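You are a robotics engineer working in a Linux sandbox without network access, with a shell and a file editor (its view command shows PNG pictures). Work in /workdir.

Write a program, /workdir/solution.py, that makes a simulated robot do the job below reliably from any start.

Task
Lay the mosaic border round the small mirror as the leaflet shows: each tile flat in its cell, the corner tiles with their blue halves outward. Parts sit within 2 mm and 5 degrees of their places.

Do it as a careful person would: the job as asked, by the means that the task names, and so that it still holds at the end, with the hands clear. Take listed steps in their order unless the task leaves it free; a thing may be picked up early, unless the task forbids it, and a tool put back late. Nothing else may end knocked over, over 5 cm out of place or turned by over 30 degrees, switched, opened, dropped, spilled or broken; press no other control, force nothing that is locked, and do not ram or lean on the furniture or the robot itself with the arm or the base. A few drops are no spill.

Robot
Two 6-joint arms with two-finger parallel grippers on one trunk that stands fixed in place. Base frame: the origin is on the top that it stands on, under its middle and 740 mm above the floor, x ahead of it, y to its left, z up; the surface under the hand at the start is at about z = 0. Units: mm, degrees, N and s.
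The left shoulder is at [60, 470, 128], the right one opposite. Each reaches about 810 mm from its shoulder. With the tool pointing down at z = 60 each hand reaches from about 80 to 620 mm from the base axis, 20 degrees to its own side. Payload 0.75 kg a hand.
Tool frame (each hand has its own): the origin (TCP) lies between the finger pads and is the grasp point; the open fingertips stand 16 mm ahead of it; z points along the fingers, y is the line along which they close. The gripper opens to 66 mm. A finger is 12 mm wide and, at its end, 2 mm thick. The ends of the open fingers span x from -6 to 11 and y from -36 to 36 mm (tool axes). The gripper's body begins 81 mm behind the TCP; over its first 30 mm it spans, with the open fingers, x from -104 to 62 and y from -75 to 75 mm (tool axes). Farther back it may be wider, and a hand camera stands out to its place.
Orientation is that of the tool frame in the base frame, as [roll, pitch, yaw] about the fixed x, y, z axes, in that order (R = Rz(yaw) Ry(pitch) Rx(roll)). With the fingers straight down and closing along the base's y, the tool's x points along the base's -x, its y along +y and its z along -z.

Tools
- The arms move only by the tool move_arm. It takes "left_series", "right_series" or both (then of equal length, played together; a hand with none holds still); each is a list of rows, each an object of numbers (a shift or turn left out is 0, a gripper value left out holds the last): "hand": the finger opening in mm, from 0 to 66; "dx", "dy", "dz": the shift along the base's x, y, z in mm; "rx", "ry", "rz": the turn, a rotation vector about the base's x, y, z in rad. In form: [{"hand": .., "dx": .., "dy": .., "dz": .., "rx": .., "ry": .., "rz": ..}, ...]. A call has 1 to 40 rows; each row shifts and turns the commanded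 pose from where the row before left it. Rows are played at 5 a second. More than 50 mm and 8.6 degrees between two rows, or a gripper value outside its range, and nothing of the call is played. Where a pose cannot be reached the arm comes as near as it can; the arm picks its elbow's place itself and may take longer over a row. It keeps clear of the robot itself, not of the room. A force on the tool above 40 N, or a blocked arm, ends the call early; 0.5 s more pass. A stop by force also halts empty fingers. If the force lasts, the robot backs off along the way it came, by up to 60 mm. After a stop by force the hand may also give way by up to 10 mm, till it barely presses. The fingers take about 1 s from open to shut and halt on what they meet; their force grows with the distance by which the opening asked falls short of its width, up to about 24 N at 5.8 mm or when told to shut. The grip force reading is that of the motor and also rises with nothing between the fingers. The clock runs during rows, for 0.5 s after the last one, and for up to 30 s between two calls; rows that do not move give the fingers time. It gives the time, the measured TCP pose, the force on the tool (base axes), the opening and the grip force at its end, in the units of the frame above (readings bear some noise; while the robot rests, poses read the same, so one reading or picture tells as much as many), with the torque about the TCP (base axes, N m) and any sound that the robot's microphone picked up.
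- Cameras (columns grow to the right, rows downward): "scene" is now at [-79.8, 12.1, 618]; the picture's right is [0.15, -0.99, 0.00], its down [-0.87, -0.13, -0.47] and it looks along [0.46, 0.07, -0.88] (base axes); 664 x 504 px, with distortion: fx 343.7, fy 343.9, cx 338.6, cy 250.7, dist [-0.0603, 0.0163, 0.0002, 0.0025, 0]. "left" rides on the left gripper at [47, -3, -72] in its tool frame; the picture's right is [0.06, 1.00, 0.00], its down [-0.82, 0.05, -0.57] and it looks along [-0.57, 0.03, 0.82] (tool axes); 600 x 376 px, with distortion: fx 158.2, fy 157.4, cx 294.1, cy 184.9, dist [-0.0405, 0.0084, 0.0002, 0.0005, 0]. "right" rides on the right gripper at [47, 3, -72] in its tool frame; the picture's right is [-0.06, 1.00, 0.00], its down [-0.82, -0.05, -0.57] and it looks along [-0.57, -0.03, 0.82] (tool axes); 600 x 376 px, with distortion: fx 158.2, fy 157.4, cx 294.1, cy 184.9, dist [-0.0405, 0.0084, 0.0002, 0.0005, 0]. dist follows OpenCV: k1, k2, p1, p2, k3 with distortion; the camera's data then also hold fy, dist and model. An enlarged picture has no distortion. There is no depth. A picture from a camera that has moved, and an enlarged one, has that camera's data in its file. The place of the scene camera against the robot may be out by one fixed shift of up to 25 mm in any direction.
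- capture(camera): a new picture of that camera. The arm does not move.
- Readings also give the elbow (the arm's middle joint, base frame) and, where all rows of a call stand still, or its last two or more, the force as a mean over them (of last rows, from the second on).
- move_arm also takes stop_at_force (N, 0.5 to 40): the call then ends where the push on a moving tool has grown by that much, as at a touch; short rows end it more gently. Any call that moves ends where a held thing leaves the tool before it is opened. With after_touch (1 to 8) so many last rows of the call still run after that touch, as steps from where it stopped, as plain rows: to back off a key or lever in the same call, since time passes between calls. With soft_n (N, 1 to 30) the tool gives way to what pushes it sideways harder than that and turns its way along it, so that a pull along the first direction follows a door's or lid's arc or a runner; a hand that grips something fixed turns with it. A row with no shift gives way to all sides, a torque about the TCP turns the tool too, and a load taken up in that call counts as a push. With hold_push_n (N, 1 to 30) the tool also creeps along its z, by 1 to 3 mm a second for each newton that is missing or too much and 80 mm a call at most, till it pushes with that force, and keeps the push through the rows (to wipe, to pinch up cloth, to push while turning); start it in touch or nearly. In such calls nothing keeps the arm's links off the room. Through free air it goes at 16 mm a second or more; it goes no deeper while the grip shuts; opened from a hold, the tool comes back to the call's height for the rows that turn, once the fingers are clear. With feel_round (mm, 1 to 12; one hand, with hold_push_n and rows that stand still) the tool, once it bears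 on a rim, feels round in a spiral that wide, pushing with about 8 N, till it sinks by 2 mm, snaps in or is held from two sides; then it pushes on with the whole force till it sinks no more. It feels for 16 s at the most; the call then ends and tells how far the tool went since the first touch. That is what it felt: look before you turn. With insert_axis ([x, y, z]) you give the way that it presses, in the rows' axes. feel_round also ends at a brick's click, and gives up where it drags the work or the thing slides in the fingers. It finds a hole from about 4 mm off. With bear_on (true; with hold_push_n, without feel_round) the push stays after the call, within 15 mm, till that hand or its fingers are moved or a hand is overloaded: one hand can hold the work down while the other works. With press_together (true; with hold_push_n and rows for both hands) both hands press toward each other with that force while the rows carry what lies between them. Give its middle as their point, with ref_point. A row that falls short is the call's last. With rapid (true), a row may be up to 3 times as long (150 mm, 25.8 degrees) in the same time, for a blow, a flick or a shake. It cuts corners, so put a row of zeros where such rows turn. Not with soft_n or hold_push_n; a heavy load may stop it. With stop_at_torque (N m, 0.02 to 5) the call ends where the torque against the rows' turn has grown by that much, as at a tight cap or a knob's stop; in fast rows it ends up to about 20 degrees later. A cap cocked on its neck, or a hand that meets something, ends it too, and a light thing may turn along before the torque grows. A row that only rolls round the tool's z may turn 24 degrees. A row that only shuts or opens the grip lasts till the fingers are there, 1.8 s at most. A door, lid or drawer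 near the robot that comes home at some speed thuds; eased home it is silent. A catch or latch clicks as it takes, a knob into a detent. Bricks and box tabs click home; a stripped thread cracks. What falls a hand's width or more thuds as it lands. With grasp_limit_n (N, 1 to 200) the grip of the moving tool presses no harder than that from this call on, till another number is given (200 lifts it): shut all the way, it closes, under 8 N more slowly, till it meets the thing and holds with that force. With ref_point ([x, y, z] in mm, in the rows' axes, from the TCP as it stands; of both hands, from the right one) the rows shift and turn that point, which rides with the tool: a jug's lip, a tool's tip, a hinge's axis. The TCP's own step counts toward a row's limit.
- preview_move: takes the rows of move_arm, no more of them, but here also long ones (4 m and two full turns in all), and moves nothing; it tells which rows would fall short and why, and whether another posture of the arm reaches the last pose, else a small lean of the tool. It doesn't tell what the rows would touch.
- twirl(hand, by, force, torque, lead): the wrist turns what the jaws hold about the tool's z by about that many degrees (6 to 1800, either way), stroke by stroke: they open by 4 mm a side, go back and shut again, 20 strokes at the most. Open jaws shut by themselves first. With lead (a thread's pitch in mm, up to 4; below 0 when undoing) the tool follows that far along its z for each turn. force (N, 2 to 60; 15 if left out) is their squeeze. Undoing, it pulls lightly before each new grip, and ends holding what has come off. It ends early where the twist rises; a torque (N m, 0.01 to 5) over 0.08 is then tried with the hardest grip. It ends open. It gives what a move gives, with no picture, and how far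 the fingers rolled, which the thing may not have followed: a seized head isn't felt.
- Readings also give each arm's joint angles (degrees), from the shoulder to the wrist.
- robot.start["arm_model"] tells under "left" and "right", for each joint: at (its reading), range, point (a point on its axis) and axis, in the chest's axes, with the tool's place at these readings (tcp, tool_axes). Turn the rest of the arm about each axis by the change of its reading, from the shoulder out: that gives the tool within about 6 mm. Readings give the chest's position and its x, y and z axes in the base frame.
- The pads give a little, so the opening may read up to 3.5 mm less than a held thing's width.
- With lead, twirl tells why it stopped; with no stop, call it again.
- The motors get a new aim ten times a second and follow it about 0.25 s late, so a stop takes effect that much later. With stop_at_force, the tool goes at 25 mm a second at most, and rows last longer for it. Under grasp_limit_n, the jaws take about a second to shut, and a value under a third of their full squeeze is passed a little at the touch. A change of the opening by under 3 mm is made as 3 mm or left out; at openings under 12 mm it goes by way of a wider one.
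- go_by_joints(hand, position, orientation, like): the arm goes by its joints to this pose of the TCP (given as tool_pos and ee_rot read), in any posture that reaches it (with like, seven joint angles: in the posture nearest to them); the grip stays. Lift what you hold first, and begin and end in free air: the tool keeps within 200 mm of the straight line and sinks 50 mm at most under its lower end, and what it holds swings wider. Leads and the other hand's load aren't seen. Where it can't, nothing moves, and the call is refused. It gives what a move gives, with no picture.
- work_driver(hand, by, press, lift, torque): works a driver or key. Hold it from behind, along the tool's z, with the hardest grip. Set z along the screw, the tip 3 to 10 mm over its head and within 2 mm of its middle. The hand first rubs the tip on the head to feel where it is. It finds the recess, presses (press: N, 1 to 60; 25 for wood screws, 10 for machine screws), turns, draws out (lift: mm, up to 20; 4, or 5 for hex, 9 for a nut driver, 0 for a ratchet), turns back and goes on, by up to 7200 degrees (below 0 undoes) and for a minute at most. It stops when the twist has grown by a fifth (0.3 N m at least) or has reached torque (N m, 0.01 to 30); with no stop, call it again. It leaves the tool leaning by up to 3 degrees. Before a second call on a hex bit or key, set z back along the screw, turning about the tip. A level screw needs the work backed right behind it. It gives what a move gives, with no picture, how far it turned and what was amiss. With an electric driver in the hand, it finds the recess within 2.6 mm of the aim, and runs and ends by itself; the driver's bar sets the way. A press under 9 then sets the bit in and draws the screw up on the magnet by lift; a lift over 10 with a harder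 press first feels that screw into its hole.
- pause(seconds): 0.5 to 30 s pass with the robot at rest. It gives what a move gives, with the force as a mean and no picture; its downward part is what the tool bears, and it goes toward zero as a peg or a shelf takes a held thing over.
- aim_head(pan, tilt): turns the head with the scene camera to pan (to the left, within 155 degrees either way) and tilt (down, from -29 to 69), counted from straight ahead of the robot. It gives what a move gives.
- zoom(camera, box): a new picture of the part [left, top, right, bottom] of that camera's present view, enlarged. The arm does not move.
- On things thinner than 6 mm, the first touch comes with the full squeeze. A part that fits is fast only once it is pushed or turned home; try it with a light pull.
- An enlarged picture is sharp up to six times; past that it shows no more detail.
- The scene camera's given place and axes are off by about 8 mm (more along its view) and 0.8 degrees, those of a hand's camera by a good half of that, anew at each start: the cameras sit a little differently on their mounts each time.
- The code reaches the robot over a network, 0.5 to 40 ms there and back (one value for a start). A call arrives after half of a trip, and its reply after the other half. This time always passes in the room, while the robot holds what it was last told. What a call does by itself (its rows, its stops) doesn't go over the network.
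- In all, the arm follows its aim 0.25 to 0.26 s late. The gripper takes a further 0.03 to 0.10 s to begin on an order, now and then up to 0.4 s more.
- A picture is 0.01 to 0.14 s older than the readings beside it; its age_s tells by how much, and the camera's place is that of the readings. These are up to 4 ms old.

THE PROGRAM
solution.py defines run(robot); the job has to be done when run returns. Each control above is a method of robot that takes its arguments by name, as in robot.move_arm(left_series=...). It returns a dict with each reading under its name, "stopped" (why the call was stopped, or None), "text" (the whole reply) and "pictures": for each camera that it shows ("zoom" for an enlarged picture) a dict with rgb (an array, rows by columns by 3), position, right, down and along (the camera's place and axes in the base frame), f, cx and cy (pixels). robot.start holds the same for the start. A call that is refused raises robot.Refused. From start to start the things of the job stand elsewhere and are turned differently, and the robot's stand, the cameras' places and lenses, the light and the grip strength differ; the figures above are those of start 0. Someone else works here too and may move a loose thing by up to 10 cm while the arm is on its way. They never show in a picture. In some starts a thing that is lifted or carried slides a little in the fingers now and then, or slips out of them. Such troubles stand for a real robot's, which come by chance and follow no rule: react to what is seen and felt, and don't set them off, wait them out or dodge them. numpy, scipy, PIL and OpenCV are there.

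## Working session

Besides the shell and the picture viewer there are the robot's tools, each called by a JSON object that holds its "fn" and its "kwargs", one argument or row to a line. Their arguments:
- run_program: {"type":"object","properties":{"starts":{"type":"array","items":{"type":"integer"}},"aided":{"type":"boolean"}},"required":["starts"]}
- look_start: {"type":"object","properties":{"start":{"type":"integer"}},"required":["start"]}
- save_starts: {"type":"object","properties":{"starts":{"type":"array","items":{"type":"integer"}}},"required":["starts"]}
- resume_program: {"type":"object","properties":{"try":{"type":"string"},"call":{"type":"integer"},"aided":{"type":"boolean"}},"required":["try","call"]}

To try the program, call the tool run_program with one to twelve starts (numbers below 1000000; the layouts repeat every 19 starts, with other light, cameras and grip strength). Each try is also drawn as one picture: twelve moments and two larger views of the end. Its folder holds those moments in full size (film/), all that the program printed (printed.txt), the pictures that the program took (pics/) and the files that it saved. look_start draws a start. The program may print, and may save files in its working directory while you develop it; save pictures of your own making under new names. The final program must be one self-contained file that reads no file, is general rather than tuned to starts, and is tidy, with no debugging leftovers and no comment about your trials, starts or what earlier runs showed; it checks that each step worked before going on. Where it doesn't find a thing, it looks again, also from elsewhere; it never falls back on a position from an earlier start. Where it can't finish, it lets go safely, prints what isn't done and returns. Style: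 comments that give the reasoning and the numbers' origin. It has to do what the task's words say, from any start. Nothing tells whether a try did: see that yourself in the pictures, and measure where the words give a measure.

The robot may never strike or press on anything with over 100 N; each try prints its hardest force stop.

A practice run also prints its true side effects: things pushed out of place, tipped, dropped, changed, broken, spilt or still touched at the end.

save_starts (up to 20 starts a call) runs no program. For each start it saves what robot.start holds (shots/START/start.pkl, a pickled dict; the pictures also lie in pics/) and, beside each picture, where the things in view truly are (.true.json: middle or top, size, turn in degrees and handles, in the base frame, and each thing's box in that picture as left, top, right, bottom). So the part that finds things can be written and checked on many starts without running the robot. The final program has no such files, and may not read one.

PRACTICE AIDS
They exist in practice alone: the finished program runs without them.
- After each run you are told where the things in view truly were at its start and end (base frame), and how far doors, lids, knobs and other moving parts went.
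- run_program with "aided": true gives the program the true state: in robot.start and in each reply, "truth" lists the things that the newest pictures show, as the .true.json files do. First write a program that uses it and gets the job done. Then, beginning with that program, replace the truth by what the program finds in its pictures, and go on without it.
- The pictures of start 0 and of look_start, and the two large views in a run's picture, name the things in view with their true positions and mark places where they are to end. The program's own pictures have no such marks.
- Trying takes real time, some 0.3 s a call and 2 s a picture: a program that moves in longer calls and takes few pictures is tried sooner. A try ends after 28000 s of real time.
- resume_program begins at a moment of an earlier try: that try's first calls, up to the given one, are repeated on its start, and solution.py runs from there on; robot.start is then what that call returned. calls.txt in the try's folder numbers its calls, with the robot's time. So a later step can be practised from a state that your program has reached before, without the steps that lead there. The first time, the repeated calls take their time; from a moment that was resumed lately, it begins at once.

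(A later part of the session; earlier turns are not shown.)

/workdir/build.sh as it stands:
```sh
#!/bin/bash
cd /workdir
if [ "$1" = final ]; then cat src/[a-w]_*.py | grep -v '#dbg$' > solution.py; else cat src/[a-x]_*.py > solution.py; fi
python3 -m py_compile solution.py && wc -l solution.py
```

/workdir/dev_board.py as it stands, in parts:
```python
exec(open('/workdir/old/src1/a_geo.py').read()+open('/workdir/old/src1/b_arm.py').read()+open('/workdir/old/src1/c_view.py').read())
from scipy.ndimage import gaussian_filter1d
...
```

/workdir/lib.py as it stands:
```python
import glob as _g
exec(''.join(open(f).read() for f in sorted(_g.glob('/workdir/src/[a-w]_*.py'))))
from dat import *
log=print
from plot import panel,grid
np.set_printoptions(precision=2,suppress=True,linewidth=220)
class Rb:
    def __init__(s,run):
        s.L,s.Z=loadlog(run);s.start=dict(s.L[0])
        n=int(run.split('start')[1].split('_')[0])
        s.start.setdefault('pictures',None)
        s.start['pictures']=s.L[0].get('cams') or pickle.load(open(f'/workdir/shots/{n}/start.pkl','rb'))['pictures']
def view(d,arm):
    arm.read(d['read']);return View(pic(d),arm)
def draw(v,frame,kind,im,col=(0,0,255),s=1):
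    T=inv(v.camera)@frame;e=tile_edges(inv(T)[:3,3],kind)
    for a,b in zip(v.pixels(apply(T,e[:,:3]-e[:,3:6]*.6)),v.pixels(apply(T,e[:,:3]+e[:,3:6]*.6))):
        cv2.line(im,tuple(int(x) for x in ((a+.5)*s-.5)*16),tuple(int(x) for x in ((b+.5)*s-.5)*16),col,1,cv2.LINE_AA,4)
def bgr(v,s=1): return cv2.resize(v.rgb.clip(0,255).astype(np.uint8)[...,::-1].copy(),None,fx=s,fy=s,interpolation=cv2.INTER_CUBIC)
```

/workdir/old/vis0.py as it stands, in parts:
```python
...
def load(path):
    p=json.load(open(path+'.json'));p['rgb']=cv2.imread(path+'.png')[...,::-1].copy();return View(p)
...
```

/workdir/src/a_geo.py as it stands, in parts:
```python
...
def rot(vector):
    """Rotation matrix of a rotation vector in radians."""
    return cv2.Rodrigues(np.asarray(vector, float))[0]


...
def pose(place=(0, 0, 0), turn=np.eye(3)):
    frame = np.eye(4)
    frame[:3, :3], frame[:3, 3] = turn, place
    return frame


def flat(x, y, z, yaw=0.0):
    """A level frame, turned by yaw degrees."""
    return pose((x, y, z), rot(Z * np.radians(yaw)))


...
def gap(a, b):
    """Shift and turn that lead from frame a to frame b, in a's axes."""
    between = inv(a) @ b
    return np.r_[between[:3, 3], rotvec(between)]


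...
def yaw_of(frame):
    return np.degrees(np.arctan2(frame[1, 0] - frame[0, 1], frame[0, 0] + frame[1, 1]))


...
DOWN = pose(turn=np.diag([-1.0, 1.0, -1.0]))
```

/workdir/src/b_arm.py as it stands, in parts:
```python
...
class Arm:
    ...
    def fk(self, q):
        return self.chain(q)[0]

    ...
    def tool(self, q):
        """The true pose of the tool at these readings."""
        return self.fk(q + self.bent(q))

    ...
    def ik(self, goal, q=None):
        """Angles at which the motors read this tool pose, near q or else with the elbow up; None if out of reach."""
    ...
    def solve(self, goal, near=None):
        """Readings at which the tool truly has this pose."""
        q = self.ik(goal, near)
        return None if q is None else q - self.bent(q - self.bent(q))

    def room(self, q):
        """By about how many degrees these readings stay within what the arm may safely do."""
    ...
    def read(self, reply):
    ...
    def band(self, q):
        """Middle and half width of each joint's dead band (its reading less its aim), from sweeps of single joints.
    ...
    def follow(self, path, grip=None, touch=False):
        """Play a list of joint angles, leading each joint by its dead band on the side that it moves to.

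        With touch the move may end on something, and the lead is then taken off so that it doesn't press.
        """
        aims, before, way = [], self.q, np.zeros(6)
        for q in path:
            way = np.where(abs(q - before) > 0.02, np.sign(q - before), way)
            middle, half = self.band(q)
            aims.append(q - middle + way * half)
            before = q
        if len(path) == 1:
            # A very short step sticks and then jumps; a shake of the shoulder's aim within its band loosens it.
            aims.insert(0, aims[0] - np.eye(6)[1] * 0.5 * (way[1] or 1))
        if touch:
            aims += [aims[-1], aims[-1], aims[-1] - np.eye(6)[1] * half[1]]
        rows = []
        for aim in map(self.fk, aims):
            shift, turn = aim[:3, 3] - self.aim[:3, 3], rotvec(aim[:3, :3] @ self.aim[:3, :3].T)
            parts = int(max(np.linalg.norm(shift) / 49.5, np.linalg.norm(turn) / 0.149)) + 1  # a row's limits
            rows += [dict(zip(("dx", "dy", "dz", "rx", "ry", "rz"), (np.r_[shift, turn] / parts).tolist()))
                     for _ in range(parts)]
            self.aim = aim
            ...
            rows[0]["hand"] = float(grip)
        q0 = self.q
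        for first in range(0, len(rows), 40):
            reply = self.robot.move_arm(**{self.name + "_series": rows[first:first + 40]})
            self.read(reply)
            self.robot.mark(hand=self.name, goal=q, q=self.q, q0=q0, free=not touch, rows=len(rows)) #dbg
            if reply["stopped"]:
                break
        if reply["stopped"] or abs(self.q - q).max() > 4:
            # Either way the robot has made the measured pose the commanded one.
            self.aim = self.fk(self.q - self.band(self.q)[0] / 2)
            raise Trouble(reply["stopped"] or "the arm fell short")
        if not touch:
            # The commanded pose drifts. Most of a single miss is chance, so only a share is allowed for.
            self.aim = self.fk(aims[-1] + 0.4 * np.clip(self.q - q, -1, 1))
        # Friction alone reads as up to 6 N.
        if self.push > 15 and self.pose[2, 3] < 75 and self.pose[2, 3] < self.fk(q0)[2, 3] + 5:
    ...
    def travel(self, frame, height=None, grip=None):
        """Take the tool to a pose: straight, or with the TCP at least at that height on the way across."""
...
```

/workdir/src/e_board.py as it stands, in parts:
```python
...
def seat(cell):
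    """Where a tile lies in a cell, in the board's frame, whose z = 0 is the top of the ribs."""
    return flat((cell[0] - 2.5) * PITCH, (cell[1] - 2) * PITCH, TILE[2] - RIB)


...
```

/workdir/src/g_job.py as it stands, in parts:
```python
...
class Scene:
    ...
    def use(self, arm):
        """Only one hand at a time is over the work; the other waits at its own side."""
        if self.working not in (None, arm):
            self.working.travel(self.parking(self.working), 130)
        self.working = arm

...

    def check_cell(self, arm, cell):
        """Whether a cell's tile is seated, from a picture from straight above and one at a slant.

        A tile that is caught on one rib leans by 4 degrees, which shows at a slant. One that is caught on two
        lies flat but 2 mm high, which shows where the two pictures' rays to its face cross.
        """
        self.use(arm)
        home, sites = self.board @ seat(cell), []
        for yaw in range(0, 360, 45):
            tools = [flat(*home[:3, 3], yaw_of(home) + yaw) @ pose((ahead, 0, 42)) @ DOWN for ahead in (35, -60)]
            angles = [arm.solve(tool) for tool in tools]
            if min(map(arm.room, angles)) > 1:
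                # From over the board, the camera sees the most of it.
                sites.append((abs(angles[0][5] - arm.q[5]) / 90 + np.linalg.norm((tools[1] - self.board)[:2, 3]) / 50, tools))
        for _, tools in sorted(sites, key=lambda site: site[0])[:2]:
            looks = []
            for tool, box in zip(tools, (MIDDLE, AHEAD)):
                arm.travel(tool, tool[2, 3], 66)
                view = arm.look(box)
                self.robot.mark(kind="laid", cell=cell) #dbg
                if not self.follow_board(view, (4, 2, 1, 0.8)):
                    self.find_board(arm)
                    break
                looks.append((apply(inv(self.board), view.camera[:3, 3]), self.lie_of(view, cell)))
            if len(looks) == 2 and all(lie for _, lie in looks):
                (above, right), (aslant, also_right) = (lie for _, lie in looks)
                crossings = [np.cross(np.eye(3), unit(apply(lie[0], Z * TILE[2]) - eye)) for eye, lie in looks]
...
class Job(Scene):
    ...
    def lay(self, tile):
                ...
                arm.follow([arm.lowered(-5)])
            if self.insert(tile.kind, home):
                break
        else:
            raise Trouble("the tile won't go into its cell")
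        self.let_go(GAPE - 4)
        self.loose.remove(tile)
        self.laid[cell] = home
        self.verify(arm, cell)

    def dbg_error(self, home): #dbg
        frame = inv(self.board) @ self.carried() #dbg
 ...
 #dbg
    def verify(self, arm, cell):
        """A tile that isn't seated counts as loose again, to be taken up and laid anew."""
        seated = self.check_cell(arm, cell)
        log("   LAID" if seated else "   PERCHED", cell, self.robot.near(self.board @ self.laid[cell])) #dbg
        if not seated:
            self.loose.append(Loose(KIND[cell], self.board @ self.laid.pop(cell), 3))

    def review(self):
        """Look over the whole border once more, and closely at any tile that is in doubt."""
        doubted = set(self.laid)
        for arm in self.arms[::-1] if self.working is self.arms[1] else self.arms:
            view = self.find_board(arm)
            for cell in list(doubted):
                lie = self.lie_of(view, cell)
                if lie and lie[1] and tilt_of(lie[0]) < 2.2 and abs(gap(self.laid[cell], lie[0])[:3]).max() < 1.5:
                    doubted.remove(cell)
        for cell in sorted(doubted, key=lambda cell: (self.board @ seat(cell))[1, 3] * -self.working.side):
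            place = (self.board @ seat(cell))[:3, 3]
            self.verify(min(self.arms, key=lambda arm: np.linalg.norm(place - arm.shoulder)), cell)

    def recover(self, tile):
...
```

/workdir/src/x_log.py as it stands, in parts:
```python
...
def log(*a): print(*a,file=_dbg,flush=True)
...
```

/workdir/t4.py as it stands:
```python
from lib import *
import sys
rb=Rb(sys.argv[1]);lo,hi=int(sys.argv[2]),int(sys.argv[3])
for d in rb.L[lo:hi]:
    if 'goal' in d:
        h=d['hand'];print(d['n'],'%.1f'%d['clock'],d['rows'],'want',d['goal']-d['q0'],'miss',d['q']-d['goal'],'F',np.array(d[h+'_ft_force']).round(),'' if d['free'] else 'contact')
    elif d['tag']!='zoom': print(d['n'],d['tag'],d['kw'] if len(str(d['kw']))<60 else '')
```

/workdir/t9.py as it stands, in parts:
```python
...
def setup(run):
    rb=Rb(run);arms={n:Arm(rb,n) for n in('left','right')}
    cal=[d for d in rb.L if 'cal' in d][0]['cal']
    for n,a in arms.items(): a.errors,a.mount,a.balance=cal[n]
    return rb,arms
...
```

```bash
cd /workdir; cat > sm.sh <<'E'
#!/bin/bash
# summary of runs: ./sm.sh 015
for d in runs/$1_start*; do
echo "== $d  $(tail -1 $d/printed.txt)  lays $(grep -c '^  lay' $d/dbg.txt) downs $(grep -c '   down' $d/dbg.txt) setdowns $(grep -c 'set down' $d/dbg.txt) checks $(grep -c '   check' $d/dbg.txt) perched $(grep -c PERCHED $d/dbg.txt)"
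grep -nE "TROUBLE|ROBOT SAYS|PERCHED|Traceback|Error" $d/dbg.txt | cut -c1-200
grep -n "   LAID" $d/dbg.txt | grep TRUE | grep -v "tilt 0 z \[22.0, 33.0\]" | head -${2:-3}
done
E
chmod +x sm.sh; ./sm.sh 015; grep -h "   check" runs/015_start*/dbg.txt | cut -c1-150
```

```text
== runs/015_start0  The border is laid.  lays 20 downs 25 setdowns 3 checks 21 perched 2
209:TROUBLE the tile isn't seen in the fingers call 293
210:ROBOT SAYS 293 stopped in row 1 (left hand): the held thing left the tool; the commanded pose is now the measured one | 
211:TROUBLE stopped in row 1 (left hand): the held thing left the tool; the commanded pose is now the measured one call 294
281:   PERCHED (1, 4) TRUE teal d 5 tilt 0 z [22.0, 33.0]
606:   PERCHED (5, 1) TRUE white d 5 tilt 0 z [22.0, 33.0]
== runs/015_start3  The border is laid.  lays 20 downs 27 setdowns 7 checks 23 perched 1
270:   PERCHED (4, 4) TRUE teal d 5 tilt 0 z [22.0, 33.0]
311:TROUBLE the arm fell short call 464
   check (5, 0) [ 0.17  0.58 -0.15] yaw 0.6 tilt 0.2 True True TRUE two-colour d 5 tilt 0 z [22.0, 33.0]
   check (0, 0) [ 0.63 -0.13 -0.51] yaw -0.3 tilt 0.4 True True TRUE two-colour d 4 tilt 0 z [22.0, 33.0]
   check (5, 4) [-0.54  0.27 -0.18] yaw -0.1 tilt 0.5 True True TRUE two-colour d 3 tilt 0 z [22.0, 33.0]
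   check (0, 4) [ 0.69  0.34 -0.36] yaw -0.1 tilt 0.7 True True TRUE two-colour d 4 tilt 0 z [22.0, 33.0]
   check (1, 0) [0.25 0.39 0.29] yaw -0.8 tilt 0.3 True True TRUE teal d 5 tilt 0 z [22.0, 33.0]
   check (4, 0) [ 0.03 -0.03 -0.4 ] yaw -0.1 tilt 0.5 True True TRUE teal d 4 tilt 0 z [22.0, 33.0]
   check (4, 4) [-0.4   0.57 -0.12] yaw 0.2 tilt 0.5 True True TRUE teal d 4 tilt 0 z [22.0, 33.0]
   check (1, 4) [ 0.1   0.4  -0.01] yaw -0.2 tilt 0.6 True True TRUE teal d 4 tilt 0 z [22.0, 33.0]
   check (5, 3) [-0.14 -0.13 -0.32] yaw 1.3 tilt 0.4 True True TRUE yellow d 4 tilt 0 z [22.0, 33.0]
   check (2, 0) [ 0.18 -0.46 -0.09] yaw -0.0 tilt 0.4 True True TRUE yellow d 5 tilt 0 z [22.0, 33.0]
   check (0, 1) [-0.   -0.13 -0.38] yaw -0.8 tilt 0.3 True True TRUE yellow d 4 tilt 0 z [22.0, 33.0]
   check (3, 4) [-0.39  0.09 -0.05] yaw -0.2 tilt 0.4 True True TRUE teal d 34 tilt 0 z [22.0, 33.0]
   check (2, 4) [ 0.29 -0.24  0.44] yaw -0.1 tilt 0.3 True True TRUE blue d 4 tilt 0 z [22.0, 33.0]
   check (3, 0) [-0.14 -0.2   0.21] yaw -0.0 tilt 0.3 True True TRUE blue d 4 tilt 0 z [22.0, 33.0]
   check (0, 2) [-0.17 -0.2  -0.1 ] yaw 0.4 tilt 0.8 True True TRUE blue d 4 tilt 0 z [22.0, 33.0]
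   check (5, 2) [-0.33 -0.22 -0.12] yaw -0.1 tilt 1.4 True True TRUE yellow d 30 tilt 0 z [22.0, 33.0]
   check (0, 3) [ 0.53 -0.49  0.11] yaw -0.2 tilt 0.4 True True TRUE two-colour d 31 tilt 0 z [22.0, 33.0]
   check (5, 1) [-0.52  0.63 -0.  ] yaw -0.2 tilt 0.4 True True TRUE white d 5 tilt 0 z [22.0, 33.0]
   check (5, 4) [-0.48  0.31 -0.04] yaw 0.1 tilt 0.5 True True TRUE two-colour d 3 tilt 0 z [22.0, 33.0]
   check (5, 3) [-0.27 -0.25  0.08] yaw 1.0 tilt 0.1 True True TRUE yellow d 3 tilt 0 z [22.0, 33.0]
   check (0, 1) [-0.21  0.02  0.04] yaw -0.5 tilt 0.4 True True TRUE yellow d 4 tilt 0 z [22.0, 33.0]
   check (0, 0) [0.62 0.24 0.03] yaw 0.2 tilt 0.5 True True TRUE two-colour d 5 tilt 0 z [22.0, 33.0]
   check (5, 0) [-0.5   0.26 -0.41] yaw 0.2 tilt 0.2 True True TRUE two-colour d 5 tilt 0 z [22.0, 33.0]
   check (5, 4) [ 0.24 -0.38 -0.13] yaw 0.3 tilt 0.3 True True TRUE two-colour d 5 tilt 0 z [22.0, 33.0]
   check (0, 4) [ 0.17  0.5  -0.21] yaw 0.8 tilt 0.5 True True TRUE two-colour d 5 tilt 0 z [22.0, 33.0]
   check (1, 4) [ 0.44  0.07 -0.25] yaw 0.6 tilt 1.0 True True TRUE teal d 5 tilt 0 z [22.0, 33.0]
   check (4, 0) [-0.57  0.    0.08] yaw -0.2 tilt 0.4 True True TRUE teal d 5 tilt 0 z [22.0, 33.0]
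   check (1, 0) [ 0.38 -0.42  0.13] yaw 0.0 tilt 0.4 True True TRUE teal d 6 tilt 0 z [22.0, 33.0]
   check (4, 4) [0.31 0.66 0.15] yaw 0.1 tilt 0.6 True True TRUE teal d 6 tilt 0 z [22.0, 33.0]
   check (0, 1) [-0.49  0.22 -0.15] yaw -0.0 tilt 0.4 True True TRUE yellow d 4 tilt 0 z [22.0, 33.0]
   check (3, 4) [-0.45 -0.06 -0.4 ] yaw 0.1 tilt 0.4 True True TRUE yellow d 5 tilt 0 z [22.0, 33.0]
   check (2, 0) [ 0.3  -0.22  0.48] yaw 0.4 tilt 0.6 True True TRUE yellow d 6 tilt 0 z [22.0, 33.0]
   check (5, 3) [ 0.25 -0.36 -0.2 ] yaw 0.1 tilt 0.7 True True TRUE two-colour d 25 tilt 0 z [22.0, 33.0]
   check (5, 2) [ 0.32  0.03 -0.18] yaw 0.6 tilt 0.4 True True TRUE two-colour d 56 tilt 0 z [22.0, 33.0]
   check (3, 0) [-0.15 -0.07 -0.27] yaw 0.3 tilt 1.0 True True TRUE blue d 6 tilt 0 z [22.0, 33.0]
   check (2, 4) [ 0.22 -0.06  0.07] yaw 0.7 tilt 0.6 True True TRUE blue d 6 tilt 0 z [22.0, 33.0]
   check (0, 2) [-0.26 -0.24  0.08] yaw 0.5 tilt 0.5 True True TRUE blue d 5 tilt 0 z [22.0, 33.0]
   check (5, 1) [-0.41  0.41 -0.22] yaw -0.6 tilt 0.5 True True TRUE white d 5 tilt 0 z [22.0, 33.0]
   check (0, 3) [-0.42  0.02 -0.24] yaw 0.2 tilt 0.3 True True TRUE two-colour d 26 tilt 0 z [22.0, 33.0]
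   check (5, 2) [ 0.47 -0.03 -0.19] yaw 1.3 tilt 0.5 True True TRUE white d 36 tilt 0 z [22.0, 33.0]
   check (4, 4) [0.4  0.66 0.24] yaw 0.1 tilt 0.4 True True TRUE teal d 6 tilt 0 z [22.0, 33.0]
   check (4, 0) [-0.37 -0.06  0.17] yaw -0.2 tilt 0.2 True True TRUE teal d 5 tilt 0 z [22.0, 33.0]
   check (2, 0) [ 0.19 -0.31 -0.09] yaw -0.1 tilt 0.2 True True TRUE yellow d 4 tilt 0 z [22.0, 33.0]
   check (0, 0) [ 0.66  0.24 -0.03] yaw 0.1 tilt 0.1 True True TRUE two-colour d 4 tilt 0 z [22.0, 33.0]
```

View /workdir/runs/015_start0/film.png

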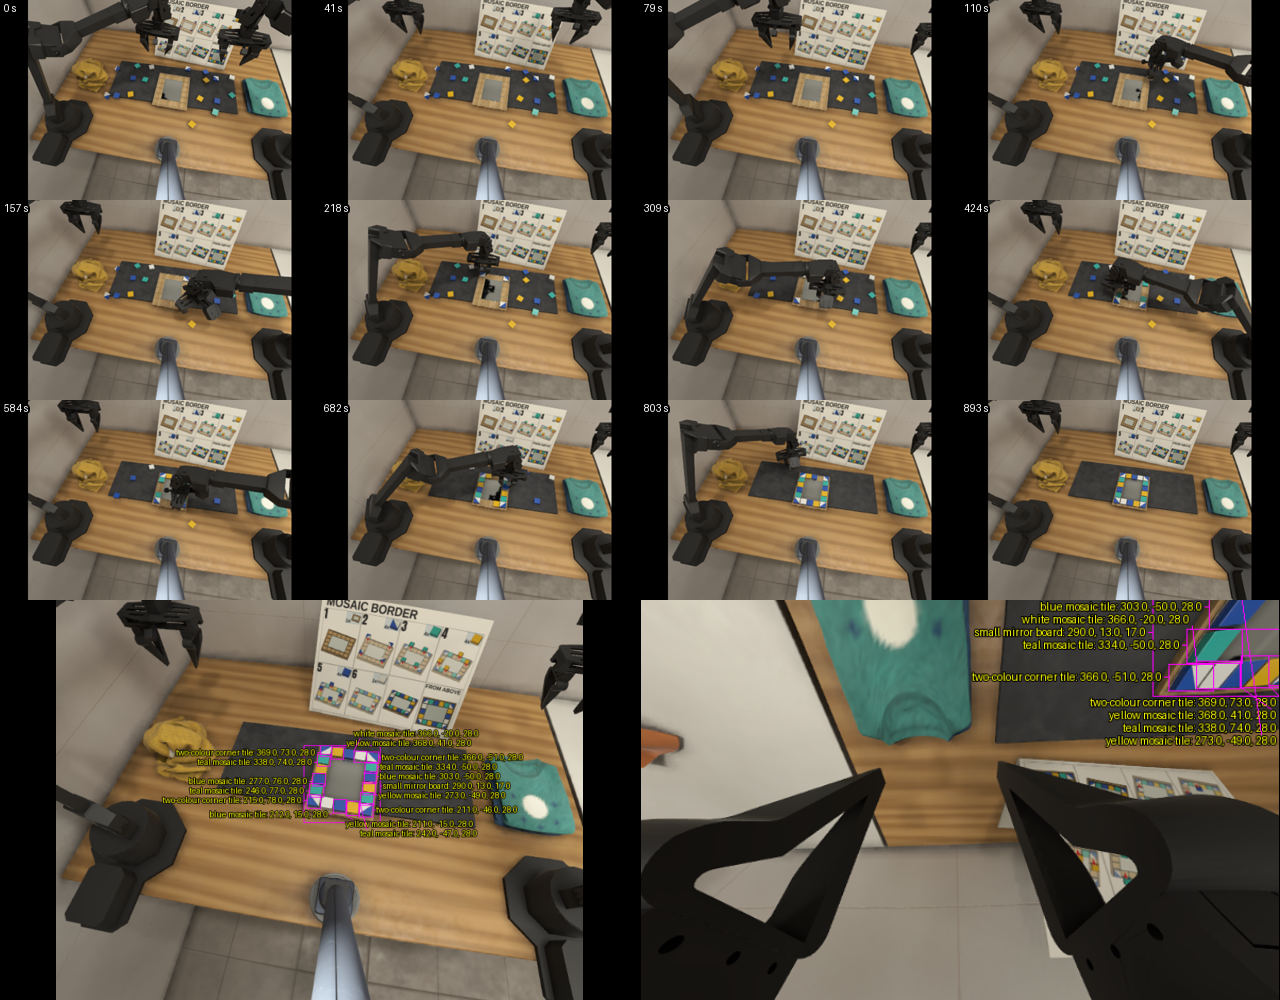

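```bash
cd /workdir; sed -n '200,216p;270,281p;595,606p' runs/015_start0/dbg.txt | cut -c1-170; echo; sed -n '258,270p;300,315p' runs/015_start3/dbg.txt | cut -c1-170; python3 t4.py 015_start3 460 465
```

```text
   lie (1, 0) [-0.2  -0.11 -0.45] yaw -0.8 tilt 0.3 0.96 teal 1.00
   check (1, 0) [0.25 0.39 0.29] yaw -0.8 tilt 0.3 True True TRUE teal d 5 tilt 0 z [22.0, 33.0]
   LAID (1, 0) TRUE teal d 5 tilt 0 z [22.0, 33.0]
teal [419.39 226.67  14.35] call 284
  plan left 0.1 True tool yaw -140 tilt 0
   tile teal [419.21 225.34  11.57] yaw 42.1 tilt 0.8 borne 0.91 sure 0.84 TRUE teal d 3 tilt 0 z [10.0, 21.0]
   again [418.43 225.8   12.22] yaw 41.8 tilt 2.1 borne 0.86
   gripped 27.2 off [-0.35 -0.29  1.11]
   held [-0.79 -0.31 25.48] change [ -3.15   0.35 -11.6 ] [10.97  1.22 -2.67] borne 0.38 open 24.0
TROUBLE the tile isn't seen in the fingers call 293
ROBOT SAYS 293 stopped in row 1 (left hand): the held thing left the tool; the commanded pose is now the measured one | 
TROUBLE stopped in row 1 (left hand): the held thing left the tool; the commanded pose is now the measured one call 294
   board [285.57  13.66  22.99] -2.2 0.3 (201, 227)
  loose blue [332. 229.] 3.0 TRUE blue d 3 tilt 0 z [10.0, 21.0]
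  loose blue [213. 286.] 2.0 TRUE blue d 4 tilt 0 z [10.0, 21.0]
  loose blue [ 438. -156.] 3.0 TRUE blue d 3 tilt 0 z [10.0, 21.0]
  loose blue [ 262. -213.] 2.0 TRUE teal d 56 tilt 26 z [0.0, 24.0]
   held [ 1.52 -0.21 15.44] change [ 0.14  0.   -0.3 ] [ 0.23 -0.03  0.2 ] borne 0.89 open 26.9
   board change [-0.42  0.17  0.09] [-0.25 -0.12 -0.13] z -0.1 62 68
   held [ 1.74 -0.19 15.21] change [-0.22  0.01  0.23] [-0.03  0.19 -0.16] borne 0.86 open 26.9
   board change [0.12 0.05 0.06] [-0.08 -0.06  0.15] z -0.0 26 27
   low [-0.47  0.08  2.88 -0.3   0.41 -0.36]
   held [ 1.67 -0.18 15.33] change [ 0.07  0.02 -0.11] [ 0.04 -0.09 -0.03] borne 0.82 open 26.9
   board change [-0.16 -0.2   0.13] [ 0.03  0.04 -0.06] z 0.1 26 26
   low [ 0.04  0.15  2.37 -0.3   0.09  0.17]
   held [ 1.65 -0.11 15.36] change [ 0.02  0.07 -0.03] [ 0.15 -0.01  0.28] borne 0.81 open 26.9
   board change [ 0.14  0.21 -0.21] [ 0.01 -0.04 -0.01] z -0.1 25 25
   down [ 0.35 -0.12  0.49 -0.24  0.02  0.47] out 0.46 top 0.56 push 0.8
   PERCHED (1, 4) TRUE teal d 5 tilt 0 z [22.0, 33.0]
   board change [ 0.04 -0.31  0.02] [-0.09  0.07 -0.07] z -0.1 24 24
   low [-0.47  1.25  4.69 -0.19 -0.11  0.48]
   held [ 1.94  0.09 15.95] change [-0.44 -0.01 -0.4 ] [ 0.11 -0.57 -0.02] borne 0.66 open 26.9
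   board change [-0.   -0.08  0.1 ] [ 0.   -0.04  0.08] z -0.1 24 24
   low [ 0.45 -1.01  3.81  0.02 -0.05 -0.23]
   held [ 2.44  0.09 15.71] change [0.49 0.01 0.24] [-0.16  0.46 -0.04] borne 0.80 open 26.9
   board change [ 0.09  0.38 -0.17] [0.01 0.06 0.01] z -0.2 24 24
   low [ 0.12 -0.09  3.63 -0.38 -0.28 -0.  ]
   held [ 2.64  0.05 15.25] change [0.2  0.04 0.47] [ 0.17  0.27 -0.06] borne 0.83 open 26.9
   board change [ 0.21 -0.41  0.16] [ 0.   -0.05 -0.  ] z -0.1 24 24
   down [ 0.71  0.03  2.39 -0.64 -0.16 -0.06] out 0.74 top 2.59 push 1.1
   PERCHED (5, 1) TRUE white d 5 tilt 0 z [22.0, 33.0]

   held [ 1.92 -0.12 13.71] change [-0.02  0.01 -0.01] [-0.22  0.07  0.04] borne 0.81 open 26.9
   board change [-0.32 -0.35 -0.17] [-0.04  0.01  0.02] z -0.4 23 23
   low [ 1.25  0.    3.35  0.43 -0.49 -0.86]
   held [ 2.29 -0.2  12.3 ] change [-0.09 -0.16  1.45] [-0.31  0.33  0.88] borne 0.72 open 26.9
   board change [ 0.03  0.02 -0.07] [0.03 0.01 0.03] z -0.5 19 19
   low [-1.14  0.46 10.47  0.01  0.58  0.83]
   held [ 2.03 -0.13 13.46] change [ 0.04  0.14 -1.18] [ 0.72 -0.37 -0.63] borne 0.86 open 26.9
   board change [0.05 0.12 0.21] [ 0.   -0.   -0.16] z -0.3 20 20
   low [-0.96  0.59  3.85  0.43 -0.02 -0.11]
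   held [ 1.94 -0.14 13.63] change [ 0.05  0.   -0.18] [-0.09  0.03 -0.12] borne 0.84 open 26.9
   board change [ 0.1   0.09 -0.02] [ 0.   -0.01  0.14] z -0.3 19 19
   down [ 0.46  0.46  0.4   0.26 -0.28 -0.36] out 0.57 top 0.54 push -0.7
   PERCHED (4, 4) TRUE teal d 5 tilt 0 z [22.0, 33.0]
   again [ 209.78 -243.86   12.12] yaw 13.7 tilt 28.0 borne 0.84
   gripped 27.0 off [ 0.57  0.64 -0.25]
   held [ 2.33  0.13 14.4 ] change [-0.77  0.13  1.  ] [ 2.91  7.91 -0.33] borne 0.81 open 27.0
  set down at [144.   -42.     9.63] 0.0
teal [142.53 -45.51   9.63] call 452
  plan left 0.5 True tool yaw -90 tilt 0
   tile teal [142.95 -48.5    5.44] yaw 0.6 tilt 0.7 borne 0.89 sure 0.86 TRUE teal d 7 tilt 0 z [0.0, 11.0]
   again [142.83 -48.46   6.94] yaw 0.9 tilt 1.9 borne 0.86
   gripped 26.9 off [ 0.76 -1.01  0.08]
   held [ 1.87  0.53 14.43] change [0.53 0.6  0.48] [-3.07  1.19  0.37] borne 0.76 open 26.9
  lay (4, 4) 1
TROUBLE the arm fell short call 464
   board [340.41  57.69  28.28] -90.0 0.7 (123, 151)
  set down at [144.   -42.     9.78] 0.0
   board [340.76  58.    28.36] -90.1 0.8 (181, 191)
  loose blue [340. 279.] 3.0 TRUE blue d 5 tilt 0 z [10.0, 21.0]
460 move_arm {'left_series': [{'hand': 0.0}]}
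461 488.6 3 want [-0.   -3.32 -5.15  0.05  8.46 -0.16] miss [ 0.03 -0.42  0.8  -0.04 -0.48 -0.23] F [-0. -0. -5.] 
463 490.9 9 want [-26.77  17.34 -30.17  -2.27  15.52 -28.24] miss [-0.06  0.87 -4.87  0.13  2.74  0.1 ] F [ 6. -8.  1.] 
464 491.9 2 want [-0.    0.19 -0.99 -0.    0.8  -0.04] miss [-0.08 -0.14  0.95  0.06 -0.89 -0.02] F [ 6. -9.  2.] 
```

```bash
cd /workdir; python3 t4.py 015_start3 440 470; cat > t21.py <<'E'
from t9 import *
rb,arms=setup('015_start3')
for d in rb.L[455:468]:
    if 'goal' in d: print(d['n'],d['goal'],d['q'],d['left_joint angles'])
rb,arms=setup('015_start0')
d=[d for d in rb.Z if d['kind']=='both' and len(d['laid'])==7][0]
print(d['n'],d['hand'])
arm=arms[d['hand']];home=d['board']@seat((1,4))
for yaw in range(0,360,45):
    tools=[flat(*home[:3,3],yaw_of(home)+yaw)@pose((a,0,42))@DOWN for a in (35,-60)]
    print(yaw,[(arm.solve(t),arm.room(arm.solve(t))) for t in tools])
E
python3 t21.py
```

```text
440 464.4 15 want [  4.2   -6.97   8.33  -7.94 -11.03  94.98] miss [-0.34 -0.39  0.01  0.38  0.03 -0.72] F [3. 4. 0.] 
442 465.7 3 want [  2.61   3.43   5.89  -7.1  -10.61   9.48] miss [-0.1  -0.25  0.08  0.11  0.04 -0.05] F [0. 0. 4.] 
444 466.8 3 want [ 1.9   3.44  1.13 -5.44 -2.73  7.14] miss [-0.06  0.1  -0.3   0.38  0.42 -0.53] F [0. 0. 3.] 
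445 move_arm {'right_series': [{'hand': 0.0}]}
446 469.0 3 want [-0.   -7.55 -4.49  4.38 10.99 -6.6 ] miss [-0.29  0.16  0.35 -0.36 -0.96  0.11] F [-1.  1. -4.] 
448 471.6 10 want [  7.79  36.93 -43.36  24.21  12.65   6.99] miss [ 0.14  0.06 -0.02 -0.21  0.24  0.07] F [1. 1. 2.] 
449 473.4 6 want [0.   1.27 0.   0.   0.   0.  ] miss [-0.01 -0.13  0.2   0.11 -0.18 -0.15] F [-0.  1. -0.] contact
450 move_arm {'right_series': [{'hand': 42.0}]}
451 475.2 2 want [ 0.   -2.08 -1.63 -0.04  3.71  0.12] miss [ 0.09 -0.5   0.51 -0.02 -0.35  0.01] F [-0.  1. -4.] 
452 479.0 16 want [-66.42 -26.67  -0.51  -1.62  22.43 -65.19] miss [ 0.08  0.09  0.18  0.04 -0.16  0.16] F [-5. -1. -4.] 
453 482.5 15 want [ 68.99  39.66 -28.16   0.03 -11.67 -21.13] miss [-0.02 -0.01 -0.03  0.2   0.26  0.33] F [-1. 10. -0.] 
455 483.7 3 want [ 0.25  2.68  3.78 -0.79 -7.09  0.69] miss [ 0.04 -0.03 -0.54  0.22  0.71 -0.23] F [ 1. -1.  2.] 
456 484.7 2 want [-0.04  0.03  0.54 -0.22 -0.71  0.23] miss [-0.03  0.03  0.55  0.12 -0.54 -0.04] F [ 0. -3.  2.] 
457 485.6 2 want [ 0.03 -0.03 -0.55 -0.12  0.54  0.04] miss [ 0.12 -0.06 -0.01 -0.28  0.07  0.3 ] F [ 0. -1. -4.] 
459 486.5 2 want [ 0.08  0.    2.64 -0.23 -3.76  0.34] miss [ 0.04 -0.23  0.27  0.03 -0.05 -0.02] F [ 1. -7.  0.] 
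460 move_arm {'left_series': [{'hand': 0.0}]}
461 488.6 3 want [-0.   -3.32 -5.15  0.05  8.46 -0.16] miss [ 0.03 -0.42  0.8  -0.04 -0.48 -0.23] F [-0. -0. -5.] 
463 490.9 9 want [-26.77  17.34 -30.17  -2.27  15.52 -28.24] miss [-0.06  0.87 -4.87  0.13  2.74  0.1 ] F [ 6. -8.  1.] 
464 491.9 2 want [-0.    0.19 -0.99 -0.    0.8  -0.04] miss [-0.08 -0.14  0.95  0.06 -0.89 -0.02] F [ 6. -9.  2.] 
465 go_by_joints 
466 494.3 6 want [  1.2  -18.66  21.95   3.2   -2.96  35.87] miss [ 0.01  0.08 -0.25 -0.13  0.03  0.  ] F [  8. -10.   1.] 
468 496.9 10 want [ 25.63   5.53  12.69  -1.52 -15.31  -8.47] miss [ 0.05 -0.01  0.18  0.29 -0.11  0.2 ] F [-1. -2.  2.] 
469 498.7 6 want [0. 1. 0. 0. 0. 0.] miss [ 0.01  0.04 -0.11 -0.08  0.27  0.03] F [-0. -0. -0.] contact
455 [81.82 40.87 66.06 -1.86 74.05 -8.02] [81.86 40.85 65.52 -1.64 74.76 -8.25] [81.9, 40.8, 0.0, 65.6, -1.6, 74.7, -8.3]
456 [81.82 40.87 66.06 -1.86 74.05 -8.02] [81.79 40.91 66.6  -1.74 73.51 -8.06] [81.8, 40.8, 0.0, 66.8, -1.7, 73.4, -8.1]
457 [81.82 40.87 66.06 -1.86 74.05 -8.02] [81.94 40.82 66.04 -2.14 74.12 -7.72] [81.9, 40.8, 0.0, 66.1, -2.1, 74.1, -7.8]
459 [82.02 40.82 68.68 -2.37 70.35 -7.38] [82.06 40.59 68.95 -2.33 70.31 -7.4 ] [82.1, 40.6, 0.0, 68.9, -2.4, 70.3, -7.3]
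461 [82.1  37.25 64.01 -2.28 78.48 -7.41] [82.13 36.83 64.81 -2.32 78.   -7.64] [82.1, 36.8, 0.0, 64.8, -2.3, 78.0, -7.7]
463 [ 55.36  54.18  34.64  -4.59  93.52 -35.87] [ 55.3   55.05  29.77  -4.46  96.25 -35.78] [55.3, 54.9, 0.0, 30.0, -4.5, 96.1, -35.8]
464 [ 55.3   55.24  28.78  -4.47  97.05 -35.82] [ 55.22  55.1   29.72  -4.41  96.16 -35.84] [55.2, 54.9, 0.0, 30.1, -4.5, 96.0, -35.8]
466 [56.44 36.49 51.49 -1.27 93.4   0.02] [56.45 36.57 51.24 -1.4  93.44  0.02] [56.4, 36.5, 0.0, 51.3, -1.4, 93.4, 0.0]
430 left
0 [(array([59.15, 22.47, 89.57,  4.47, 67.63, 60.01]), np.float64(26.17011046073666)), (array([ 70.65,  15.45, 100.59,   4.47,  63.64,  71.5 ]), np.float64(18.180271215970375))]
45 [(array([ 58.61,  17.87,  96.86,   4.47,  64.91, 104.46]), np.float64(26.170110462303626)), (array([ 70.35,  23.37,  88.12,   4.47,  68.15, 116.21]), np.float64(18.202438831385688))]
90 [(array([ 60.85,  14.26, 102.38,   4.45,  62.98, 151.72]), np.float64(17.28421454720427)), (array([ 66.35,  29.34,  78.18,   4.45,  72.11, 157.22]), np.float64(11.782383174408153))]
135 [(array([  64.68,   13.87,  102.96,    4.41,   62.79, -159.44]), np.float64(9.55839150728184)), (array([  60.97,   29.97,   77.1 ,    4.42,   72.55, -163.15]), np.float64(5.848560709308231))]
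180 [(array([  67.42,   16.96,   98.27,    4.39,   64.41, -111.69]), np.float64(15.127854159885999)), (array([  56.51,   24.87,   85.66,    4.39,   69.11, -122.61]), np.float64(26.17011045993594))]
225 [(array([ 67.44,  21.58,  91.  ,   4.39,  67.09, -66.67]), np.float64(15.926732198121886)), (array([ 55.28,  17.  ,  98.21,   4.39,  64.45, -78.83]), np.float64(26.17011046256063))]
270 [(array([ 65.11,  25.07,  85.34,   4.41,  69.29, -24.01]), np.float64(26.170110459668827)), (array([ 59.01,  10.67, 107.65,   4.41,  61.37, -30.1 ]), np.float64(26.170110464350216))]
315 [(array([61.81, 25.43, 84.73,  4.44, 69.54, 17.68]), np.float64(26.17011045952558)), (array([ 65.95,   9.98, 108.64,   4.45,  61.07,  21.82]), np.float64(26.170110464547932))]
```

```bash
cd /workdir; cat > t21.py <<'E'
from t9 import *
for run in sys.argv[1:]:
  rb,arms=setup(run)
  for d in rb.L:
    if 'goal' in d and d['free']:
        a=arms[d['hand']];m=d['q']-d['goal']
        if abs(m).max()>1.6:
            print(run,d['n'],d['hand'],d['rows'],'goal',d['goal'],'miss',m,'mm',a.fk(d['q'])[:3,3]-a.fk(d['goal'])[:3,3],np.degrees(gap(a.fk(d['goal']),a.fk(d['q']))[3:]))
E
python3 t21.py 015_start3 015_start0 014_start3 014_start0; grep -n "^ *46[2-4]" runs/015_start3/calls.txt | cut -c1-600
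```

```text
015_start3 410 left 13 goal [ 53.94  51.14  36.61  -1.61  93.05 143.29] miss [-0.21 -1.14  1.81  0.05 -0.56 -0.38] mm [-0.31  3.67  1.83] [-0.11 -0.06  0.19]
015_start3 463 left 9 goal [ 55.36  54.18  34.64  -4.59  93.52 -35.87] miss [-0.06  0.87 -4.87  0.13  2.74  0.1 ] mm [ 2.96 -4.13 16.48] [-0.6  -1.1  -0.46]
015_start3 770 right 4 goal [ 62.54  57.77  27.49  -3.4   95.57 150.84] miss [-0.16 -1.37  3.35  0.2  -1.8  -0.24] mm [-0.36 -2.84 -3.59] [ 0.26 -0.07 -0.21]
015_start3 791 right 2 goal [ 68.95  51.69  43.08  -5.23  89.7  156.51] miss [-0.14 -0.51  1.66 -0.06 -0.99  0.01] mm [ 0.6  -2.77 -3.47] [ 0.02 -0.16  0.05]
015_start0 376 right 9 goal [69.03 52.01 37.8   2.02 86.93 68.28] miss [ 0.13 -2.41  0.79 -0.11  0.14  0.2 ] mm [-1.22 -0.67 20.16] [-1.33 -0.64  0.02]
015_start0 647 left 12 goal [61.46 52.12 38.06  4.75 87.81 61.8 ] miss [-0.04 -1.93 -0.71  0.05  0.88 -0.06] mm [ 0.68 -0.83 23.24] [ 1.57 -0.78  0.24]
015_start0 707 right 15 goal [ 57.08  53.34  34.99   4.38  88.57 -33.52] miss [ 0.08 -1.87  0.13  0.04  0.38 -0.24] mm [-0.88  0.4  18.37] [ 0.71 -1.15 -0.46]
014_start3 94 left 14 goal [ 35.64 -23.44 143.45  -1.22  61.57  31.29] miss [ 1.24 -0.24 -0.05 -0.26 -0.16  1.68] mm [-1.   -3.39  1.06] [ 0.04 -0.55 -0.32]
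014_start3 243 left 15 goal [80.15 37.8  63.04 -1.21 80.53 81.4 ] miss [-0.23 -0.66  1.73  0.08 -0.89 -0.18] mm [ 1.04  4.31 -2.83] [-0.17  0.11 -0.04]
462:462 488.6 s zoom
463:463 490.9 s move_arm
464:464 491.9 s move_arm
```

```bash
cd /workdir; cat > t21.py <<'E'
from t9 import *
import glob
rb,arms=setup('015_start0')
print(rb.start['arm_model']['left']['range'])
for run in sorted(glob.glob('runs/*/log.pkl')):
    try: L=pickle.load(open(run,'rb'))
    except Exception: continue
    if not isinstance(L,list): continue
    q=np.array([d[h+'_joint angles'] for d in L if isinstance(d,dict) and 'left_joint angles' in d for h in('left','right')])
    if len(q): print(run,np.sort(q[:,3])[:6])
for run,n in (('015_start0',376),('015_start0',647),('015_start3',463)):
    rb,arms=setup(run);d=rb.L[n];a=arms[d['hand']]
    rows=d['kw'][d['hand']+'_series'];T=a.fk(d['q0']);q=d['q0']
    print(n,{k:v for k,v in d.items() if k in('clock','stopped')},rb.L[n-1].get('clock'),rb.L[n-2].get('clock'))
    for r in rows:
        T=pose(T[:3,3]+[r['dx'],r['dy'],r['dz']],rot([r['rx'],r['ry'],r['rz']])@T[:3,:3]);q2=a.ik(T,q);q=q if q2 is None else q2
        print('  ',T[:3,3],q2)
    print('  end',a.fk(d['q'])[:3,3],d['q'])
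E
python3 t21.py
```

```text
[[-175.0, 175.0], [-104.0, 70.0], [0.0, 0.0], [2.0, 178.0], [-175.0, 175.0], [-105.0, 126.0], [-175.0, 175.0]]
runs/004_start0/log.pkl [59.3 59.4 75.5 80.5 84.9 84.9]
runs/005_start0/log.pkl [13.8 15.9 47.4 47.8 55.9 59.4]
runs/005_start18/log.pkl [13.8 13.9 47.4 48.9 53.5 56.1]
runs/005_start3/log.pkl [13.5 14.1 43.4 47.5 47.9 52.7]
runs/005_start6/log.pkl [13.3 15.3 46.8 47.5 51.1 58.3]
runs/006_start16/log.pkl [34.6 34.7 34.8 34.8 35.1 38.3]
runs/006_start2/log.pkl [36.8 36.9 36.9 37.  37.  37.5]
runs/007_start2/log.pkl [59.9 77.7 77.7 84.2 84.2 84.3]
runs/008_start0/log.pkl [39.1 43.  50.6 51.1 51.5 55.2]
runs/008_start10/log.pkl [38.2 47.6 47.9 50.9 51.4 52.2]
runs/008_start12/log.pkl [45.5 46.2 46.3 46.8 49.5 51.8]
runs/008_start15/log.pkl [41.6 47.4 50.8 51.  54.1 56.5]
runs/008_start18/log.pkl [30.2 32.  37.3 41.9 51.6 51.7]
runs/008_start3/log.pkl [35.8 37.  39.3 46.3 46.3 50.6]
runs/009_start0/log.pkl [33.8 36.8 37.  37.1 37.2 37.2]
runs/009_start12/log.pkl [61.5 63.8 65.8 65.9 66.3 70.1]
runs/009_start3/log.pkl [26.4 32.4 32.9 33.1 38.3 39. ]
runs/010_start0/log.pkl [59.3 59.4 80.5 82.4 82.4 82.4]
runs/011_start0/log.pkl [59.3 59.4 80.5 82.2 82.5 82.5]
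runs/012_start0/log.pkl [59.3 59.4 80.5 82.2 82.3 82.4]
runs/013_start0/log.pkl [34.7 35.  35.2 35.2 35.3 35.4]
runs/014_start0/log.pkl [38.6 39.1 41.3 41.6 43.5 44.6]
runs/014_start3/log.pkl [30.9 31.5 32.3 33.9 37.4 37.5]
runs/015_start0/log.pkl [28.7 29.3 29.4 32.8 34.2 34.4]
runs/015_start3/log.pkl [29.8 30.  30.1 30.4 30.6 31.7]
376 {'stopped': None, 'clock': 413.6} None 411.2
   [ 175.35 -141.77   72.66] [ 68.65   4.61 115.52   4.12  58.55 103.75]
   [ 189.41 -105.31   73.16] [ 68.92  11.01 106.56   3.5   60.97  97.95]
   [203.45 -68.9   73.72] [69.15 17.45 96.84  2.85 64.09 92.18]
   [217.48 -32.53  74.34] [69.35 24.17 86.06  2.2  67.98 86.41]
   [231.49   3.78  75.02] [69.54 31.46 73.71  1.55 72.84 80.62]
   [245.46  39.99  75.74] [69.7  39.95 58.61  0.94 79.23 74.77]
   [259.34  75.96  76.46] [69.84 51.9  36.28  0.35 89.37 68.86]
   [259.63  76.69  91.46] [69.85 48.99 39.03  0.33 87.17 68.91]
   [259.7   76.88  87.02] [69.85 49.02 39.82  0.33 86.36 68.93]
  end [261.6  77.5  87.8] [69.15 49.6  38.59  1.91 87.07 68.48]
647 {'stopped': None, 'clock': 679.3} None 676.3
   [215.23 278.05  78.67] [ 47.25 -11.47 132.92   5.38  61.1   45.71]
   [225.91 241.48  72.47] [ 50.51  -3.89 126.22   5.71  60.93  48.68]
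   [237.25 205.48  72.97] [ 52.97   1.96 119.     5.84  61.84  51.04]
   [249.2  169.32  73.49] [ 54.95   7.74 111.2    5.77  63.29  53.04]
   [260.92 133.01  74.11] [ 56.57  13.57 102.74   5.72  65.37  54.77]
   [272.64  96.75  74.77] [57.92 19.56 93.46  5.63 68.13 56.32]
   [284.35  60.54  75.49] [59.06 25.9  83.09  5.51 71.63 57.74]
   [296.04  24.4   76.26] [60.04 32.89 71.11  5.38 76.12 59.08]
   [307.7  -11.65  77.07] [60.88 41.15 56.3   5.25 82.17 60.43]
   [319.26 -47.48  77.87] [61.62 53.14 33.74  5.19 92.23 62.02]
   [319.66 -48.22  92.25] [61.62 50.11 36.83  5.19 89.81 61.98]
   [319.75 -48.38  87.6 ] [61.62 50.1  37.75  5.19 88.91 61.96]
  end [323.7 -48.6  88.8] [61.42 50.19 37.35  4.8  88.69 61.74]
463 {'stopped': None, 'clock': 490.9} None 488.6
   [177.65 -35.52  48.58] [ 78.04  39.54  64.67  -3.05  78.32 -11.77]
   [214.63 -27.22  48.58] [ 74.09  40.19  63.52  -3.63  79.17 -15.78]
   [251.58 -18.89  48.63] [ 70.17  41.48  61.2   -4.2   80.54 -19.79]
   [288.51 -10.51  48.72] [ 66.33  43.46  57.57  -4.74  82.5  -23.78]
   [325.39  -2.09  48.85] [ 62.59  46.27  52.37  -5.26  85.19 -27.74]
   [362.22   6.38  49.02] [ 58.97  50.21  44.97  -5.76  88.96 -31.71]
   [398.93  14.96  49.2 ] [ 55.51  56.2   33.48  -6.26  94.74 -35.79]
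   [399.5   14.18  67.31] [ 55.51  52.9   36.29  -6.25  92.86 -35.42]
   [399.57  14.08  64.35] [ 55.51  52.94  36.78  -6.25  92.34 -35.38]
  end [400.    6.1  79.1] [ 55.3   55.05  29.77  -4.46  96.25 -35.78]
```

```bash
cd /workdir; cat > ed.py <<'E'
class Ed:
    def __init__(s,p): s.p='/workdir/src/'+p; s.s=open(s.p).read()
    def sub(s,a,b):
        assert s.s.count(a)==1,(s.s.count(a),a)
        s.s=s.s.replace(a,b)
    def between(s,a,b,new):
        assert s.s.count(a)==1,(s.s.count(a),a)
        i=s.s.index(a); j=s.s.index(b,i); s.s=s.s[:i]+new+s.s[j:]
    def __enter__(s): return s
    def __exit__(s,t,v,tb):
        if t is None: open(s.p,'w').write(s.s)
E
python3 - <<'E'
from ed import Ed
with Ed('b_arm.py') as e:
    e.sub("""        for q in path:
            way = np.where(abs(q - before) > 0.02, np.sign(q - before), way)
            middle, half = self.band(q)
            aims.append(q - middle + way * half)
            before = q
""","""        for q in path:
            # The arm is over a row late. Where the shoulder or the elbow turns back, it needs time to arrive first.
            if (way * (q - before) < -0.02)[1:3].any():
                aims += [aims[-1]] * 2
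            way = np.where(abs(q - before) > 0.02, np.sign(q - before), way)
            middle, half = self.band(q)
            aims.append(q - middle + way * half)
            before = q
""")
    e.sub("abs(self.q - q).max() > 4:","abs(self.q - q).max() > 8 or np.linalg.norm(gap(self.pose, self.fk(q))[:3]) > 30:")
with Ed('g_job.py') as e:
    e.between("    def check_cell(self, arm, cell):","            looks = []",'''    def check_cell(self, cell):
        """Whether a cell's tile is seated, from a picture from straight above and one at a slant.

        A tile that is caught on one rib leans by 4 degrees, which shows at a slant. One that is caught on two
        lies flat but 2 mm high, which shows where the two pictures' rays to its face cross.
        """
        home, sites = self.board @ seat(cell), []
        for arm, yaw in product(self.arms, range(0, 360, 45)):
            tools = [flat(*home[:3, 3], yaw_of(home) + yaw) @ pose((ahead, 0, 42)) @ DOWN for ahead in (35, -60)]
            angles = [arm.solve(tool) for tool in tools]
            if min(map(arm.room, angles)) > 1:
                # From over the board, the camera sees the most of it.
                cost = np.linalg.norm((tools[1] - self.board)[:2, 3]) / 50
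                sites.append((cost + (abs(angles[0][5] - arm.q[5]) / 90 if arm is self.working else 4), arm, tools))
        for _, arm, tools in sorted(sites, key=lambda site: site[0])[:2]:
            self.use(arm)
''')
    e.sub("""                arm.travel(tool, tool[2, 3], 66)
""","""                arm.travel(tool, tool[2, 3] if arm.pose[2, 3] < 120 else 130, 66)
""")
    e.sub("self.verify(arm, cell)\n\n    def dbg","self.verify(cell)\n\n    def dbg")
    e.sub("def verify(self, arm, cell):","def verify(self, cell):")
    e.sub("self.check_cell(arm, cell)","self.check_cell(cell)")
    e.sub("""            place = (self.board @ seat(cell))[:3, 3]
            self.verify(min(self.arms, key=lambda arm: np.linalg.norm(place - arm.shoulder)), cell)
""","""            self.verify(cell)
""")
E
./build.sh
```

```text
1497 solution.py
```

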